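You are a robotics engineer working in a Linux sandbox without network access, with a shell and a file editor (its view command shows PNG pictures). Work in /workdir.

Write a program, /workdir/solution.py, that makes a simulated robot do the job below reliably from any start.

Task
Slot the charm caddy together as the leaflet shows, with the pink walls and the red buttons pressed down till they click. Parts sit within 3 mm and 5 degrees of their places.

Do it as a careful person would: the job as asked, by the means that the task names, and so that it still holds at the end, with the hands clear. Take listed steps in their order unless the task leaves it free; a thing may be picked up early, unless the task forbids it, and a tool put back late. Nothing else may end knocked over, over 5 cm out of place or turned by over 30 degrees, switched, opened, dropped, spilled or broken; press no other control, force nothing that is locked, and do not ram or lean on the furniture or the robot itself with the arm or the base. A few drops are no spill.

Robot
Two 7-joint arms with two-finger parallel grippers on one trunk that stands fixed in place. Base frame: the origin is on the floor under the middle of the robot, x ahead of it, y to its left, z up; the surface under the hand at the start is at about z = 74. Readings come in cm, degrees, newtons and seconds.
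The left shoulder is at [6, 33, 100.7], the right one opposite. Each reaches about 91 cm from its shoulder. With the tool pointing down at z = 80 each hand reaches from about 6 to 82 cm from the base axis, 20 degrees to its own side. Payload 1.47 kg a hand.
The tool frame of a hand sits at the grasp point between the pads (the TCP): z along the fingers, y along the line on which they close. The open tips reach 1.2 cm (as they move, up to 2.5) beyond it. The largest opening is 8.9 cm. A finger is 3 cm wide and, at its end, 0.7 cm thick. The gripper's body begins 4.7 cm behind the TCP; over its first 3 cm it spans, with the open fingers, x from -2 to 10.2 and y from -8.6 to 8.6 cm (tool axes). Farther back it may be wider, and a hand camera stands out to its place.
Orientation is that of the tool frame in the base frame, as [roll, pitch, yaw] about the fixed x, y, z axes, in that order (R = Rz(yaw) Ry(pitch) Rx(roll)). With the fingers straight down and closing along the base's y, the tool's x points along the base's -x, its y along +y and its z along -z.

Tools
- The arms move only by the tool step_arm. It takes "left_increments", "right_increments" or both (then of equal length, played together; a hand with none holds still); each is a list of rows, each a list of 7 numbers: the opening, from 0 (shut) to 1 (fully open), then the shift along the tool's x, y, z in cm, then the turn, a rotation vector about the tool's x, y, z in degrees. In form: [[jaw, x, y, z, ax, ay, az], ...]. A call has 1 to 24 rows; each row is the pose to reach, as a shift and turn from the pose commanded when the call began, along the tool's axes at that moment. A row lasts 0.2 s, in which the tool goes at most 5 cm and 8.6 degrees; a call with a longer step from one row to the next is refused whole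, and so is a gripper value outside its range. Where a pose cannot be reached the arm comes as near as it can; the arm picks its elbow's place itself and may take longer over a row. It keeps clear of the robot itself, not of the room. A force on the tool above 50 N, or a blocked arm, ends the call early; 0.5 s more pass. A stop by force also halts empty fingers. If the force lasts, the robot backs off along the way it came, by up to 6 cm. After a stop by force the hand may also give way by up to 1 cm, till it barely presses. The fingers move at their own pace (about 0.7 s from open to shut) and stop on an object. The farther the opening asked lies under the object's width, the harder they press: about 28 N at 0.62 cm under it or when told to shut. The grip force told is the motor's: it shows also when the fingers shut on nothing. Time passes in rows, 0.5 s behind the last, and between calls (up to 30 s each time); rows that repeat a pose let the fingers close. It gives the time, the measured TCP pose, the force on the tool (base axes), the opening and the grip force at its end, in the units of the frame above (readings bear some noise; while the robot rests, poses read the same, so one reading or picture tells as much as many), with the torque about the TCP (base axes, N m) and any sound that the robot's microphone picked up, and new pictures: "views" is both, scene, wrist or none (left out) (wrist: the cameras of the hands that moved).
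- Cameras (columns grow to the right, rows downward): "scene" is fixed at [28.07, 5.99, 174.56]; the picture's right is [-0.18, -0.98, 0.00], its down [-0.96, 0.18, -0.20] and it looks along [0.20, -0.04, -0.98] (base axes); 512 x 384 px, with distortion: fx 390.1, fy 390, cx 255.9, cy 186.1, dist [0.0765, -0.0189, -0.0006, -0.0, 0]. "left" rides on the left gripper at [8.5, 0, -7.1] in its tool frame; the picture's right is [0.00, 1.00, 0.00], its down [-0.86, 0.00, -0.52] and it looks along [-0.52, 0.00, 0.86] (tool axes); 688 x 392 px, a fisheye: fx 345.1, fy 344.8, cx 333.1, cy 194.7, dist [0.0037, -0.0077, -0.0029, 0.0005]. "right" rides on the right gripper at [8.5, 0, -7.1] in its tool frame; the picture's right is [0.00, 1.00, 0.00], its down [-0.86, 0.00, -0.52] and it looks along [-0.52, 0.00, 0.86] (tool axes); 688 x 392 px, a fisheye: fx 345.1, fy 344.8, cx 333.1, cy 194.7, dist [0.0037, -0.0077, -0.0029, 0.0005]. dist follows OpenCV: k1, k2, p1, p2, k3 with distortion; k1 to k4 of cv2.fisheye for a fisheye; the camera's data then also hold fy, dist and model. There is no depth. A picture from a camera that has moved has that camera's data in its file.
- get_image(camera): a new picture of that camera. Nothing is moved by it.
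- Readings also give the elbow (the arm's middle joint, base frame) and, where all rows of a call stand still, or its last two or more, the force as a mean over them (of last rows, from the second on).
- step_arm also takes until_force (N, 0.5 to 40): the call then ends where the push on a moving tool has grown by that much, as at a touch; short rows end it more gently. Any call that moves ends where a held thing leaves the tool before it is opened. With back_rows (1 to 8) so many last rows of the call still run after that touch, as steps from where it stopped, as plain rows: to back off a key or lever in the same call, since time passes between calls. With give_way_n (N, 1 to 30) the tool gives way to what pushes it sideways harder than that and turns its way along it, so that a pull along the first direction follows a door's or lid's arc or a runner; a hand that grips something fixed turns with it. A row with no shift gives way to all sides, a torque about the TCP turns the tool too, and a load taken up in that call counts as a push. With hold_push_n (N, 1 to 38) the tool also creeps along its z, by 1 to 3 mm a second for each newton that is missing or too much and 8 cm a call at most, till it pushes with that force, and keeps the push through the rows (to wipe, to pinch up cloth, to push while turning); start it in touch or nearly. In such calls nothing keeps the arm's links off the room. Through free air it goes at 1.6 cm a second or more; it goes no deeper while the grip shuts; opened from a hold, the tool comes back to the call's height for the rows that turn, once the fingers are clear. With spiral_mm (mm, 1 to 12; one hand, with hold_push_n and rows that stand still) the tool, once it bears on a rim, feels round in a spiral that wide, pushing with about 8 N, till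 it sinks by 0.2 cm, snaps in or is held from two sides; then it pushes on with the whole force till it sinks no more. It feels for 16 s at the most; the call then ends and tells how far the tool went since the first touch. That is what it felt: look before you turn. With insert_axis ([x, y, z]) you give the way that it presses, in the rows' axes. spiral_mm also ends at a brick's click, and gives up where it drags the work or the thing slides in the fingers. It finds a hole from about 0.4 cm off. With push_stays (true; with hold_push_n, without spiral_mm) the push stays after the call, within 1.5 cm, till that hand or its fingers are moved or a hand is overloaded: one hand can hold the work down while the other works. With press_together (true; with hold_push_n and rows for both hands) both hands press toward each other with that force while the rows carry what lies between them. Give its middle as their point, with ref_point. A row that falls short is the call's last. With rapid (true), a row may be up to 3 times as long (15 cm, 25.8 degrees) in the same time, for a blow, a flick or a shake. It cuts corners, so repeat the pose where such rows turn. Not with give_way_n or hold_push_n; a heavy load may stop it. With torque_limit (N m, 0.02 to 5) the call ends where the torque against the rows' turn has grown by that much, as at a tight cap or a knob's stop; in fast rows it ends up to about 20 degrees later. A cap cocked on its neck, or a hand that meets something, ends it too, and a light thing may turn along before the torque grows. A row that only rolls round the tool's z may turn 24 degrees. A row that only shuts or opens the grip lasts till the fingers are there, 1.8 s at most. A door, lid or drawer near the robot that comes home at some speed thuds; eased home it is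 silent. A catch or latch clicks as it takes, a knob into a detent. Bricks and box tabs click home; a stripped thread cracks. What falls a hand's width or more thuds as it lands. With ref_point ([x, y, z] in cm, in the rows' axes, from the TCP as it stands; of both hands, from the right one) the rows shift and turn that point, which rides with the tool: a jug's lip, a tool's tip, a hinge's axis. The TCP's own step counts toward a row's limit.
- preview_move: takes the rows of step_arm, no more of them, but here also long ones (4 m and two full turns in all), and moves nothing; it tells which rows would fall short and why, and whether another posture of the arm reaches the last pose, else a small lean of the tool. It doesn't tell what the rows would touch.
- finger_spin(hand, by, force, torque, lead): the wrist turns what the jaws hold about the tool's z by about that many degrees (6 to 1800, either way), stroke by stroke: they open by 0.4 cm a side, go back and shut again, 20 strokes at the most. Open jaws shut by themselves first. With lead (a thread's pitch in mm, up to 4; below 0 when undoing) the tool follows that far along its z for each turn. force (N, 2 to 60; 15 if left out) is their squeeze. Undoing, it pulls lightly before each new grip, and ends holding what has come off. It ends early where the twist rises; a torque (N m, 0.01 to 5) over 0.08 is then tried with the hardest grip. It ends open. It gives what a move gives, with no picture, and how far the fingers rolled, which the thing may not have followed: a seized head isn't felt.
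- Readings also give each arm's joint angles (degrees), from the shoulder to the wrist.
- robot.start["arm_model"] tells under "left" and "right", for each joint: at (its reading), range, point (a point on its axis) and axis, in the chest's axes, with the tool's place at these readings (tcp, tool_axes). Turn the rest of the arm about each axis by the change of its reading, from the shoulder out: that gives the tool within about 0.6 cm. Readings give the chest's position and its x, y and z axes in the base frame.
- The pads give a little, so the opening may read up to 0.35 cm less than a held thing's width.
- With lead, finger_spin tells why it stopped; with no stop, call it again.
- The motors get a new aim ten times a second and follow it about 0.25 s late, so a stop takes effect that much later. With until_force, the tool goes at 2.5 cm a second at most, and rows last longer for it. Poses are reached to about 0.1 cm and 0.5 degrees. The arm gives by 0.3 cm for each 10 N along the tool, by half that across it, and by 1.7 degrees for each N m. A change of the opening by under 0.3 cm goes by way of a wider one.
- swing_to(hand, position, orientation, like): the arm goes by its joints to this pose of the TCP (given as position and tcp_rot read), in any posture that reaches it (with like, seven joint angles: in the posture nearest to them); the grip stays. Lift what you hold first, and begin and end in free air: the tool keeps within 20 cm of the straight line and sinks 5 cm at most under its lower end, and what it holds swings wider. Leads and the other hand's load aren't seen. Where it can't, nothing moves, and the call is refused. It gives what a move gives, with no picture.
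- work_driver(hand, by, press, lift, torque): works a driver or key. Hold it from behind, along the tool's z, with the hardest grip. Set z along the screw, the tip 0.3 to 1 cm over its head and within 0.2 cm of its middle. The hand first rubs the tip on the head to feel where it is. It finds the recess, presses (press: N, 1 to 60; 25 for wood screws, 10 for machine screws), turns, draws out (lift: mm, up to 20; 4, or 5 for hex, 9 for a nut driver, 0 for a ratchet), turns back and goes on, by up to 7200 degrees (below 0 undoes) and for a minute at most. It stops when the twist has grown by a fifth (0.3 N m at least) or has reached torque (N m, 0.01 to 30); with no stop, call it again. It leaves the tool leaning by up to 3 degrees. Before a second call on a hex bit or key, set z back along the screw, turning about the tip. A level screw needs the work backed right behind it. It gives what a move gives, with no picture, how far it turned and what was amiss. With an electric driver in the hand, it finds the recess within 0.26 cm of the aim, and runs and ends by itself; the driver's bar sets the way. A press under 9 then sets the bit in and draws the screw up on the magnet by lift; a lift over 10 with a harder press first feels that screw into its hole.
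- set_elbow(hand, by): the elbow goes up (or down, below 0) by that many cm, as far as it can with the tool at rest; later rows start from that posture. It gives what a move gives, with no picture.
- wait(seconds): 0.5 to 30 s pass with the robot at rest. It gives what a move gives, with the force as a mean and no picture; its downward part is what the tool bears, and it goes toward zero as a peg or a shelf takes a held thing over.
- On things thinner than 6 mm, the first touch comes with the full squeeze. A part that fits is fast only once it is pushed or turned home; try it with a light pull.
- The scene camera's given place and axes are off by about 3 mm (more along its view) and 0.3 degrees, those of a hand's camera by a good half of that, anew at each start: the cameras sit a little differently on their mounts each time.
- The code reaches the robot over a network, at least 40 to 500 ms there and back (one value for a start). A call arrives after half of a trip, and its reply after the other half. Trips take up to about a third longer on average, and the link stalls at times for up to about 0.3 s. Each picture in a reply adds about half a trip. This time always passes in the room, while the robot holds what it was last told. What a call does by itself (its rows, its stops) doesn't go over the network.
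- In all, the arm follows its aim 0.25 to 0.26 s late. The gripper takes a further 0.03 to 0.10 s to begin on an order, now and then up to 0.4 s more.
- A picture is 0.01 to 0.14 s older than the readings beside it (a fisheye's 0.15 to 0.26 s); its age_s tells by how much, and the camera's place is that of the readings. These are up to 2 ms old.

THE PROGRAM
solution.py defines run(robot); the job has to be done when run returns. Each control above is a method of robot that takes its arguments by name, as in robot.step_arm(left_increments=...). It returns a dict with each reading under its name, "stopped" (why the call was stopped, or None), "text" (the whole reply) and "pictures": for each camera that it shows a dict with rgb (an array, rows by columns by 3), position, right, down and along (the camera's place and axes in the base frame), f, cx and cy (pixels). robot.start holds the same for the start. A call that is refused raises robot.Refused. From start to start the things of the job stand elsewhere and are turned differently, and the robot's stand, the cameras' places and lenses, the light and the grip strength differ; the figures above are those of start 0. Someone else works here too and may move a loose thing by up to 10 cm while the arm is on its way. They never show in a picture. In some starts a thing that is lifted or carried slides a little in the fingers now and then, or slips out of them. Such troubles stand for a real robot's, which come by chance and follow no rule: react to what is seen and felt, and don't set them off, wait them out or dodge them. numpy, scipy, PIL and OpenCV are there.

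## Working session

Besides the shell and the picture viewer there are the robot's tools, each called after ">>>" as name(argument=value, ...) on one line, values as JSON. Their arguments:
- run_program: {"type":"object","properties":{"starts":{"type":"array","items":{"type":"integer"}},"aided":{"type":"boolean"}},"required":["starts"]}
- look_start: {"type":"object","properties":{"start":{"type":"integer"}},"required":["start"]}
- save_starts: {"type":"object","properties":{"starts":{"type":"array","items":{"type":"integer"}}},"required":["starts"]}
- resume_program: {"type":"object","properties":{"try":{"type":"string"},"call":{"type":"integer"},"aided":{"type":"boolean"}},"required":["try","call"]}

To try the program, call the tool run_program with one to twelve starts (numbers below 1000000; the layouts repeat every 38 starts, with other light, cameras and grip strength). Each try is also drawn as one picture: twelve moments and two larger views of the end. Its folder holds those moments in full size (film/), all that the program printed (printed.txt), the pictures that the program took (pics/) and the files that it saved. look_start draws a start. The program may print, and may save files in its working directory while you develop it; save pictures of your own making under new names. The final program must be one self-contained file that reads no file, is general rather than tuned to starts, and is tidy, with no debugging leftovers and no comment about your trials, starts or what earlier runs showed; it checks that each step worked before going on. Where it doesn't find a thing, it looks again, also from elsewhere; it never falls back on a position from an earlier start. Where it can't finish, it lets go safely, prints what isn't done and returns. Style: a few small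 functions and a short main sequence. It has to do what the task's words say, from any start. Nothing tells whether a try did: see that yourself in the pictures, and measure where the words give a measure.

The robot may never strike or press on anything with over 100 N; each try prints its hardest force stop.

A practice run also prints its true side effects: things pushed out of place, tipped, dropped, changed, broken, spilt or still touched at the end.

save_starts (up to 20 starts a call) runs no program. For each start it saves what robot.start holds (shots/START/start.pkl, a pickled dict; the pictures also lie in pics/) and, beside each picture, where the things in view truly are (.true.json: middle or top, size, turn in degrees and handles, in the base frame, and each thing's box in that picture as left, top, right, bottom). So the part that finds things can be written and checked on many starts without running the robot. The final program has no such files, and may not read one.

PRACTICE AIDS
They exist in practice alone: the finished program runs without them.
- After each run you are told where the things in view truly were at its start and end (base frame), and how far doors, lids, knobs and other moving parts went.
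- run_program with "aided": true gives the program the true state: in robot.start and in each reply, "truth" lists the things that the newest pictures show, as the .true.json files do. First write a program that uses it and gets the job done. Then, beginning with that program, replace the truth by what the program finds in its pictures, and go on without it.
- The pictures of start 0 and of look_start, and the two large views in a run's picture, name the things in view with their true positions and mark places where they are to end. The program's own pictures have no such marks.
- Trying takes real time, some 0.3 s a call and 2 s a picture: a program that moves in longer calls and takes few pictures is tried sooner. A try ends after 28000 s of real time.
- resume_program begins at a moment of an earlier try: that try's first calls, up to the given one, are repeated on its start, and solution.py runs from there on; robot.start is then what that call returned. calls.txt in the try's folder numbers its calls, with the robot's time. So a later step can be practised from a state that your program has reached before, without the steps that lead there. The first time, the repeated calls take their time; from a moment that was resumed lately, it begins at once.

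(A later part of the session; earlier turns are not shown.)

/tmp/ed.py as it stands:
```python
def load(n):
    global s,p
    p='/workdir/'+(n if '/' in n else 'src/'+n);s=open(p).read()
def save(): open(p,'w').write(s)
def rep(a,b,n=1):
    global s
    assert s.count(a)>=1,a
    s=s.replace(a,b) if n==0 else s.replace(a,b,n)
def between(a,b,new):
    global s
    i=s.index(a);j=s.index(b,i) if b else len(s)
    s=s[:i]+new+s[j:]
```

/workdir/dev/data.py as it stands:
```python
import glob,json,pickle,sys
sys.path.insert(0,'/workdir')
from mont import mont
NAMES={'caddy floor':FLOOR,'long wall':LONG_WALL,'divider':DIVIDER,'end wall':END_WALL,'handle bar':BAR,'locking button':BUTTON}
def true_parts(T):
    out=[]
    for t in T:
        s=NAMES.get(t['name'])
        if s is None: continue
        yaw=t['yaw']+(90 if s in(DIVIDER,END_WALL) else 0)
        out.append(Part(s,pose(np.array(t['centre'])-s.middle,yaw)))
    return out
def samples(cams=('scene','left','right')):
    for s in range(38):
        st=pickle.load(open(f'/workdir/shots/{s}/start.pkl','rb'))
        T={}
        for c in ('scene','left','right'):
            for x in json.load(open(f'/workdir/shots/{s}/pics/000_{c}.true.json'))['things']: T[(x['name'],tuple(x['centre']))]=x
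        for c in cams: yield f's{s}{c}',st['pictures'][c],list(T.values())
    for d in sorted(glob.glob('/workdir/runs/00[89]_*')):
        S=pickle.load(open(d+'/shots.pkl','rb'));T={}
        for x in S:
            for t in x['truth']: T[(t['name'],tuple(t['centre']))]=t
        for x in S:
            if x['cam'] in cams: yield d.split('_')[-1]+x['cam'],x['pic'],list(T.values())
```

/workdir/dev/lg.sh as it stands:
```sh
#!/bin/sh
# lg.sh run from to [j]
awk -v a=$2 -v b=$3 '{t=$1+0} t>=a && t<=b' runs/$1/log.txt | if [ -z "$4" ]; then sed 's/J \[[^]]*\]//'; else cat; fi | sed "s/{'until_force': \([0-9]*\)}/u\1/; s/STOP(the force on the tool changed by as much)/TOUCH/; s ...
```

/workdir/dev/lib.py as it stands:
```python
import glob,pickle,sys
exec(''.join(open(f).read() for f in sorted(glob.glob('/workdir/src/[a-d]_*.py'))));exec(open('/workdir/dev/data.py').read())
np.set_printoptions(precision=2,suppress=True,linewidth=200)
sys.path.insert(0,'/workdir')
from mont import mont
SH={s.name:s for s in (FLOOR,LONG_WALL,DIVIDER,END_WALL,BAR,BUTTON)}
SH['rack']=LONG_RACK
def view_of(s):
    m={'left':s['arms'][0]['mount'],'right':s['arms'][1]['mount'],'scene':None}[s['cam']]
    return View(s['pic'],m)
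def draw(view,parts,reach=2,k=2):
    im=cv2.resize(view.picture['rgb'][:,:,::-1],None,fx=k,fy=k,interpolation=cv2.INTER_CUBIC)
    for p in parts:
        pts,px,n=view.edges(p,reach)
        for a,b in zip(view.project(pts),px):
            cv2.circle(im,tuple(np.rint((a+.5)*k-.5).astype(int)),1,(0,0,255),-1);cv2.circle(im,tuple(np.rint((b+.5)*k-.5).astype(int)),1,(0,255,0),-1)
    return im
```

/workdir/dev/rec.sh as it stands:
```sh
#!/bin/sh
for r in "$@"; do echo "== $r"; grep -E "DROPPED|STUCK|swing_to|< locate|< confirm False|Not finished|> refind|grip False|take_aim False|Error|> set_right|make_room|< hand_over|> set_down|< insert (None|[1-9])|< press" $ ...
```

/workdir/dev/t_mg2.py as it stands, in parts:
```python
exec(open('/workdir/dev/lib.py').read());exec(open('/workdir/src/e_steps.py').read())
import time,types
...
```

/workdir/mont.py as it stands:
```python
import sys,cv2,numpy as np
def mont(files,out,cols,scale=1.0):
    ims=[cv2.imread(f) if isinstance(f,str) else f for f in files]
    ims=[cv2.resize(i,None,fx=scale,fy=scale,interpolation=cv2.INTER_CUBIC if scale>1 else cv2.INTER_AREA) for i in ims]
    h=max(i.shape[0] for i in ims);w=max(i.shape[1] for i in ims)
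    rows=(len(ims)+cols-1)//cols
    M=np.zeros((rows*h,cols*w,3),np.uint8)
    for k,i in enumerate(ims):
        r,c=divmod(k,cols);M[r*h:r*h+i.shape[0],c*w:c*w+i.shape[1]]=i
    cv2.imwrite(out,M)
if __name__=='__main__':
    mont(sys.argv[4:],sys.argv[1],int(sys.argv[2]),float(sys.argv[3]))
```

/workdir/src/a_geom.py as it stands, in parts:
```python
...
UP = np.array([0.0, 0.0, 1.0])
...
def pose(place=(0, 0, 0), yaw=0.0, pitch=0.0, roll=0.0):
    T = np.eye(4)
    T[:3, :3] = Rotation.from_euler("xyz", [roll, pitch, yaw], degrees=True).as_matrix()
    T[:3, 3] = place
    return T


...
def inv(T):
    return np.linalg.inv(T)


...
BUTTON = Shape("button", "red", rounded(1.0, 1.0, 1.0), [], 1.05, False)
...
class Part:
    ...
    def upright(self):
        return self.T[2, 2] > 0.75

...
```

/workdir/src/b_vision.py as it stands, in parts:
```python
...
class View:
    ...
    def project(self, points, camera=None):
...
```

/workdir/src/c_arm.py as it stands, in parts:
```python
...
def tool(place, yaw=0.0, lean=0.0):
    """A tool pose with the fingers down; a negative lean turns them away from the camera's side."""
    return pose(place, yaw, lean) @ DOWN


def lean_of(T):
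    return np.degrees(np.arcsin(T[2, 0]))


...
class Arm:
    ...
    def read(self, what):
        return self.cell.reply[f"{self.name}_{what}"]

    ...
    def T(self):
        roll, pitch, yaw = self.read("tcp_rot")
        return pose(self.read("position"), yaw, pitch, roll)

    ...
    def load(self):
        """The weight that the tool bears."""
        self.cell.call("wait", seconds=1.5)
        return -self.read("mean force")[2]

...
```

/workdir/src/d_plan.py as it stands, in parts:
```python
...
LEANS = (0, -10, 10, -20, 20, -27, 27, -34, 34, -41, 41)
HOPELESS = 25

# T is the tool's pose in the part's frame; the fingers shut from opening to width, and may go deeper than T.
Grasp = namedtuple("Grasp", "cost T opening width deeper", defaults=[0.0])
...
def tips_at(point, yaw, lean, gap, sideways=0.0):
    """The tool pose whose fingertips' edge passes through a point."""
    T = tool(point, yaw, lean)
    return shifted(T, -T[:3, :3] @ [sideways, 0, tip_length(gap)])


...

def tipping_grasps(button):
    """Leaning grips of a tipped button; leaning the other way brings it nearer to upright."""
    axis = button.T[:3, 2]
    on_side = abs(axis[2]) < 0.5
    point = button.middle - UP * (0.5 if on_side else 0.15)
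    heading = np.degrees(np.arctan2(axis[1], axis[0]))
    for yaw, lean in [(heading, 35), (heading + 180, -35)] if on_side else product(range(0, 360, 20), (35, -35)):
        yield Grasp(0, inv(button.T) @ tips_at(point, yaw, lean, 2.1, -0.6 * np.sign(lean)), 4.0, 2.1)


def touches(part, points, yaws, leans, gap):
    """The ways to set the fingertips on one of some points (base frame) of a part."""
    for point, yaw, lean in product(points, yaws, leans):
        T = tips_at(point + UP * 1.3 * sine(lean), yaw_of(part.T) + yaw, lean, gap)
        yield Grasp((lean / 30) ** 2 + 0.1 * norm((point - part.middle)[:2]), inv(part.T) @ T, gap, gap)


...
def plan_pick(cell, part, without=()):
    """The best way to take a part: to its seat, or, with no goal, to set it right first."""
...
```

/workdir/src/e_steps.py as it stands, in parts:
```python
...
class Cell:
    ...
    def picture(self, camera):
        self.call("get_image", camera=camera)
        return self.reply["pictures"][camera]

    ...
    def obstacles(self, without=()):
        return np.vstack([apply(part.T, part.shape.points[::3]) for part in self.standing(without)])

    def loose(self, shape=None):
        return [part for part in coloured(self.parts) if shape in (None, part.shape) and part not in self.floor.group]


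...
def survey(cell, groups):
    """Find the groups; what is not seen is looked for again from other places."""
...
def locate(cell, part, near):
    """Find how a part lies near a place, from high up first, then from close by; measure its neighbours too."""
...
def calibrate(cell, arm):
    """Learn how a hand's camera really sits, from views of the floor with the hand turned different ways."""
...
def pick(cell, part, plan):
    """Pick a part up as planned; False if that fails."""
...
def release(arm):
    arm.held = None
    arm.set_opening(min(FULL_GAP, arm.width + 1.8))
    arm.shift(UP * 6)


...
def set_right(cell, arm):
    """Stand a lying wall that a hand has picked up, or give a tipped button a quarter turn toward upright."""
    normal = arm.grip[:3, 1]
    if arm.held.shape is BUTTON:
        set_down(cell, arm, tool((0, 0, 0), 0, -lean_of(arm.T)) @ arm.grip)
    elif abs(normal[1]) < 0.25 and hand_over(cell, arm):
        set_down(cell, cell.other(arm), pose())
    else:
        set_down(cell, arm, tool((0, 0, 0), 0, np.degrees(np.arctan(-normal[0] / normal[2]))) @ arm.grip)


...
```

```bash
cd /workdir && cat > dev/crop.py <<'E'
exec(open('/workdir/dev/lib.py').read())
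S=pickle.load(open(sys.argv[1]+'/shots.pkl','rb'));ims=[];mid=np.array(eval(sys.argv[2]),float)
for i in eval(sys.argv[3]):
    v=view_of(S[i]);c=np.rint(v.project(mid)).astype(int);k=5;r=40
    ims.append(cv2.resize(np.pad(v.picture['rgb'],((r,r),(r,r),(0,0)))[c[1]:c[1]+2*r,c[0]:c[0]+2*r,::-1],None,fx=k,fy=k,interpolation=cv2.INTER_CUBIC))
cv2.imwrite(sys.argv[4] if len(sys.argv)>4 else 'v/a.png',np.hstack(ims))
E
python3 dev/crop.py runs/018_start26 58.3,10.4,75 69,70,71 v/a1.png; python3 dev/crop.py runs/018_start26 52.8,0.8,74.8 103,104,105 v/a2.png; python3 -c "
import cv2,numpy as np;cv2.imwrite('v/a.png',np.vstack([cv2.imread('v/a1.png'),cv2.imread('v/a2.png')]))"; dev/lg.sh 018_start26 599 716 | grep -E "lower|wait|TOUCH" | cut -c1-150 | head -12
```

```text
 619.2 . l 18 [63.16 19.12 90.51] y-151 e1.69/0.2 F [0.4, 0.3, 1.3] g2.07 u4 TOUCH held ERR[button [-0.24 -0.14 -0.18] 0.0 tilt122]
 619.2 lower 1.19
 623.1 wait [-0.09, -0.18, -0.04] [-0.08, -0.14, -0.12]
 634.9 . l 18 [63.17 19.1 90.55] y-150 e1.73/0.3 F [0.8, -1.1, 1.2] g2.07 u4 TOUCH held ERR[button [-0.22 -0.07 -0.15] 0.0 tilt123]
 634.9 lower 1.23
 638.9 wait [0.04, -0.1, -0.06] [0.06, 0.07, 0.03]
 650.3 . l 19 [63.19 19.1 90.53] y-151 e1.72/0.2 F [0.1, 0.3, 1.1] g2.07 u4 TOUCH held ERR[button [-0.2 -0.07 -0.17] 0.0 tilt123]
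 650.3 lower 1.21
 654.2 wait [-0.05, -0.12, -0.04] [-0.05, 0.07, -0.08]
 665.6 . l 18 [63.62 19.24 90.25] y-150 e1.45/0.3 F [1.4, 0.2, 0.6] g2.07 u4 TOUCH held ERR[button [-0.15 -0.04 -0.14] 0.0 tilt123]
 665.6 lower 0.93
 669.5 wait [-0.14, -0.01, -0.22] [0.11, 0.09, -0.09]
```

View /workdir/v/a.png

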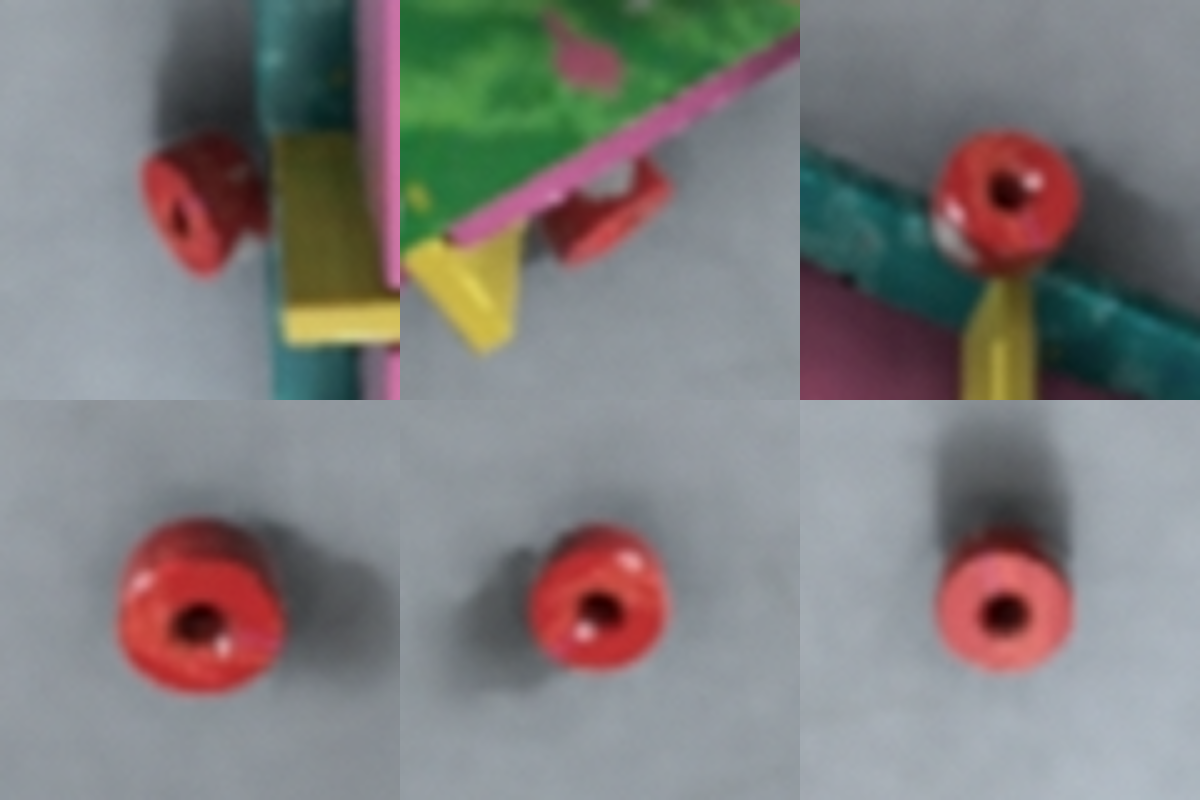

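```bash
cd /workdir && cat > /tmp/e1.py <<'E'
exec(open('/tmp/ed.py').read())
load('d_plan.py')
between('def tipping_grasps(','def touches(','''def tipping_grasps(button):
    """Grips of a tipped button at one of the steepest leans; changing to the other turns it toward upright."""
    axis = button.T[:3, 2]
    on_side = abs(axis[2]) < 0.5
    point = button.middle - UP * (0.35 if on_side else 0.1)
    heading = np.degrees(np.arctan2(axis[1], axis[0]))
    for yaw, lean in zip((heading, heading + 180), STEEPEST) if on_side else product(range(0, 360, 20), STEEPEST):
        yield Grasp(0, inv(button.T) @ tips_at(point, yaw, lean, 2.1, -0.6 * np.sign(lean)), 4.0, 2.1)


''')
rep('''HOPELESS = 25
''','''STEEPEST = (48, -40)
HOPELESS = 25
''')
save()
load('e_steps.py')
rep('tool((0, 0, 0), 0, -lean_of(arm.T)) @ arm.grip)','tool((0, 0, 0), 0, sum(STEEPEST) - lean_of(arm.T)) @ arm.grip)')
save()
E
python3 /tmp/e1.py; cat > dev/x_flip.py <<'E'

# ---- test rig: turn the buttons over, then set them right
def assemble(cell):
    survey(cell, cell.groups)
    cell.back = cell.obstacles()[:, 0].max() + 3
    cell.bench = cv2.convexHull(cell.obstacles()[:, :2].astype(np.float32))
    for arm in cell.arms[::-1]:
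        calibrate(cell, arm)
    for button in cell.loose(BUTTON)[:1]:
        button.handled = True
        for k in range(7):
            locate(cell, button, button.middle)
            if k < 2: button.T = button.T @ pose(2 * BUTTON.middle, roll=180)
            elif button.upright: break
            plan = plan_pick(cell, button)
            try:
                if pick(cell, button, plan): set_right(cell, plan.arm)
            except Dropped as drop: release(drop.arm)
E
./bx.sh dev/x_flip.py
```

```text
(no output)
```

>>> run_program(starts=[26,27,28], aided=true)

```text
start 26: the program ran to its end; ended at 428 s after 163 calls; force stops 0; side effects: none; picture: runs/019_start26/film.png
truly, at the start (base frame, cm): caddy floor middle [65.2, 13.7, 74.5], turned -94.0 degrees; divider middle [69.8, -7.0, 77.7], turned -99.0 degrees; end wall middle [69.0, -12.0, 81.3], turned -99.0 degrees; end wall middle [70.6, -2.1, 81.3], turned -99.0 degrees; handle bar middle [50.1, 18.6, 74.5], turned -91.0 degrees; long wall middle [67.1, 38.8, 78.1], turned -88.0 degrees; long wall middle [72.1, 39.0, 78.1], turned -88.0 degrees; locking button middle [43.3, 0.8, 74.7], turned -176.0 degrees; locking button middle [53.6, 6.1, 74.7], turned 176.0 degrees; flower head middle [58.1, -52.7, 74.6], turned -59.0 degrees; flower head middle [58.2, -44.0, 74.6], turned 3.0 degrees; flower head middle [67.2, -52.3, 74.6], turned 34.0 degrees; flower head middle [67.0, -44.2, 74.6], turned -90.0 degrees; leaf collar middle [76.0, -60.0, 74.7], turned -78.0 degrees; leaf collar middle [76.0, -49.0, 74.7], turned -92.0 degrees; flower head middle [67.2, -35.6, 74.6], turned -28.0 degrees
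truly, at the end (base frame, cm): caddy floor middle [65.2, 13.7, 74.5], turned -94.0 degrees; divider middle [69.8, -7.0, 77.7], turned -99.0 degrees; end wall middle [69.0, -12.0, 81.3], turned -99.0 degrees; end wall middle [70.6, -2.1, 81.3], turned -99.0 degrees; handle bar middle [50.1, 18.6, 74.5], turned -91.0 degrees; long wall middle [67.1, 38.8, 78.1], turned -88.0 degrees; long wall middle [72.1, 39.0, 78.1], turned -88.0 degrees; locking button middle [52.1, -1.8, 74.7], turned 42.0 degrees; locking button middle [53.6, 6.1, 74.7], turned 176.0 degrees; flower head middle [58.2, -44.0, 74.6], turned 3.0 degrees; address label middle [62.3, 55.5, 81.5], turned -90.0 degrees; flower head middle [58.1, -52.7, 74.6], turned -59.0 degrees; label feeder middle [66.1, 55.5, 77.7], turned -90.0 degrees
solution.py:1663: RuntimeWarning: invalid value encountered in arccos
  _post('find_fallen', lambda r, p, *a: '%s %s tilt %.0f %s' % (r, p.middle, np.degrees(np.arccos(p.T[2, 2])), terr(p)))
cpu 61 s, pictures 39

start 27: the program ran to its end; ended at 426 s after 159 calls; force stops 0; side effects: none; picture: runs/019_start27/film.png
truly, at the start (base frame, cm): caddy floor middle [74.4, -6.3, 74.5], turned 79.0 degrees; divider middle [54.2, -19.2, 77.7], turned -97.0 degrees; end wall middle [53.6, -24.2, 81.3], turned -97.0 degrees; end wall middle [54.8, -14.3, 81.3], turned -97.0 degrees; handle bar middle [50.9, 33.3, 74.5], turned 141.0 degrees; long wall middle [66.7, 24.3, 78.1], turned -85.0 degrees; long wall middle [71.7, 24.7, 78.1], turned -85.0 degrees; locking button middle [46.8, 3.1, 74.7], turned -151.0 degrees; locking button middle [46.2, -1.7, 74.7], turned -23.0 degrees; slotted block middle [54.2, -19.2, 75.5], turned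 -7.0 degrees; address label middle [62.3, 45.5, 81.5], turned -90.0 degrees; flower head middle [67.2, -45.5, 74.6], turned -28.0 degrees; slotted block middle [69.2, 24.5, 75.5], turned -85.0 degrees; flower head middle [58.2, -53.9, 74.6], turned 3.0 degrees; label feeder middle [66.1, 45.5, 77.7], turned -90.0 degrees; leaf collar middle [76.0, -48.0, 74.7], turned -106.0 degrees
truly, at the end (base frame, cm): caddy floor middle [74.4, -6.3, 74.5], turned 79.0 degrees; divider middle [54.2, -19.2, 77.7], turned -97.0 degrees; end wall middle [53.6, -24.2, 81.3], turned -97.0 degrees; end wall middle [54.8, -14.3, 81.3], turned -97.0 degrees; handle bar middle [50.9, 33.3, 74.5], turned 141.0 degrees; long wall middle [66.7, 24.3, 78.1], turned -85.0 degrees; long wall middle [71.7, 24.7, 78.1], turned -85.0 degrees; locking button middle [53.8, -0.2, 74.7], turned -128.0 degrees; locking button middle [46.2, -1.7, 74.7], turned -23.0 degrees; address label middle [62.3, 45.5, 81.5], turned -90.0 degrees; flower head middle [58.2, -53.9, 74.6], turned 3.0 degrees; slotted block middle [54.2, -19.2, 75.5], turned -7.0 degrees; label feeder middle [66.1, 45.5, 77.7], turned -90.0 degrees; flower head middle [58.2, -62.6, 74.6], turned -59.0 degrees; blue tape gun middle [59.9, 60.4, 76.9], turned 10.0 degrees
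cpu 63 s, pictures 39

start 28: the program ran to its end; ended at 481 s after 170 calls; force stops 0; side effects: none; picture: runs/019_start28/film.png
truly, at the start (base frame, cm): caddy floor middle [64.7, 16.6, 74.5], turned 118.0 degrees; divider middle [65.1, -8.8, 77.7], turned -52.0 degrees; end wall middle [68.2, -12.7, 81.3], turned -52.0 degrees; end wall middle [62.1, -4.8, 81.3], turned -52.0 degrees; handle bar middle [47.9, 31.3, 74.5], turned 62.0 degrees; long wall middle [58.3, 38.6, 78.1], turned -84.0 degrees; long wall middle [63.3, 39.1, 78.1], turned -84.0 degrees; locking button middle [49.6, -7.8, 74.7], turned 59.0 degrees; locking button middle [44.8, 15.3, 74.7], turned 67.0 degrees; flower head middle [53.2, -52.6, 74.6], turned -59.0 degrees; flower head middle [62.2, -52.3, 74.6], turned 34.0 degrees; flower head middle [53.2, -43.9, 74.6], turned 3.0 degrees; flower head middle [62.1, -44.2, 74.6], turned -90.0 degrees; leaf collar middle [71.0, -60.0, 74.7], turned -78.0 degrees; leaf collar middle [71.0, -49.0, 74.7], turned -92.0 degrees; flower head middle [62.2, -35.5, 74.6], turned -28.0 degrees
truly, at the end (base frame, cm): caddy floor middle [64.7, 16.6, 74.5], turned 118.0 degrees; divider middle [65.1, -8.8, 77.7], turned -52.0 degrees; end wall middle [68.2, -12.7, 81.3], turned -52.0 degrees; end wall middle [62.1, -4.8, 81.3], turned -52.0 degrees; handle bar middle [47.9, 31.3, 74.5], turned 62.0 degrees; long wall middle [58.3, 38.6, 78.1], turned -84.0 degrees; long wall middle [63.3, 39.1, 78.1], turned -84.0 degrees; locking button middle [49.6, -7.8, 74.7], turned 59.0 degrees; locking button middle [51.8, 0.8, 74.7], turned 78.0 degrees; flower head middle [53.2, -43.9, 74.6], turned 3.0 degrees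; address label middle [57.3, 55.5, 81.5], turned -90.0 degrees; flower head middle [53.2, -52.6, 74.6], turned -59.0 degrees; slotted block middle [60.8, 38.9, 75.5], turned -84.0 degrees; label feeder middle [61.1, 55.5, 77.7], turned -90.0 degrees; flower head middle [62.1, -44.2, 74.6], turned -90.0 degrees; flower head middle [62.2, -35.5, 74.6], turned -28.0 degrees
cpu 60 s, pictures 39
```

```bash
cd /workdir && ls && ls runs | tail -20 && dev/rec.sh runs/019_start* | head -120
```

```text
__pycache__
build.sh
bx.sh
dev
mont.py
pics
runs
shots
solution.py
src
src_v3
src_v4
src_v5
start0
v
016_start14
016_start15
017_start12
017_start13
017_start14
017_start15
017_start16
017_start17
017_start18
017_start19
017_start20
017_start21
017_start23
017_start24
018_start21
018_start25
018_start26
019_start26
019_start27
019_start28
== runs/019_start26
 99.3 < locate [43.26 0.68 74.53] up [0. 0. 1.] E[button [-0.04 -0.12 -0.17] 0.0 tilt0]
 124.8 > set_right left
 124.8 > set_down left 
 184.4 < locate [52.02 -2.54 75.05] up [-0.94 -0.34 -0. ] E[button [ 0.01 -0.05 -0.13] 0.0 tilt85]
 216.0 > set_right left
 216.0 > set_down left 
 272.3 < locate [52.13 -1.99 74.88] up [ 0. -0. -1.] E[button [ 0.03 -0.11 -0.18] 0.0 tilt180]
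 291.3 > set_right right
 291.3 > set_down right 
 345.2 < locate [52.79 -1.9 75.03] up [-0.5 0.87 -0. ] E[button [ 0.03 -0.03 -0.13] 0.0 tilt90]
 364.4 > set_right right
 364.4 > set_down right 
 417.7 < locate [52.04 -1.73 74.54] up [0. 0. 1.] E[button [-0.06 0.07 -0.16] 0.0 tilt0]
== runs/019_start27
 91.2 < locate [46.77 3.03 74.55] up [0. 0. 1.] E[button [-0.03 -0.07 -0.15] 0.0 tilt0]
 115.9 > set_right left
 115.9 > set_down left 
 179.8 < locate [51.34 -1.38 74.88] up [ 0. -0. -1.] E[button [-0.06 -0.12 -0.18] 0.0 tilt180]
 205.5 > set_right left
 205.5 > set_down left 
 254.6 < locate [53.52 0.25 74.89] up [ 0. -0. -1.] E[button [ 0.02 0.05 -0.19] 0.0 tilt180]
 274.4 > set_right left
 274.4 > set_down left 
 330.5 < locate [53.49 0.07 75.02] up [0.87 0.5 0. ] E[button [ 0.16 0.02 -0.15] 0.0 tilt90]
 358.4 > set_right left
 358.4 > set_down left 
 414.4 < locate [53.73 -0.1 74.55] up [0. 0. 1.] E[button [-0.07 0.1 -0.15] 0.0 tilt0]
== runs/019_start28
 100.2 < locate [44.71 15.34 74.53] up [0. 0. 1.] E[button [-0.09 0.04 -0.17] 0.0 tilt0]
 130.2 > set_right left
 130.2 > set_down left 
 164.4 travel STUCK
 195.9 < locate [53.24 1.87 74.84] up [ 0. -0. -1.] E[button [-0.06 -0.07 -0.14] 0.0 tilt180]
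 218.7 > set_right left
 218.7 > set_down left 
 275.4 < locate [51.98 -0.14 74.83] up [ 0. -0. -1.] E[button [ 0.08 -0.06 -0.13] 0.0 tilt180]
 304.7 > set_right left
 304.7 > set_down left 
 379.2 < locate [52.16 0.12 74.99] up [-0.34 -0.94 -0. ] E[button [-0.02 0.01 -0.14] 0.0 tilt90]
 406.0 > set_right left
 406.0 > set_down left 
 471.3 < locate [51.76 0.81 74.53] up [0. 0. 1.] E[button [-0.04 0.01 -0.17] 0.0 tilt0]
```

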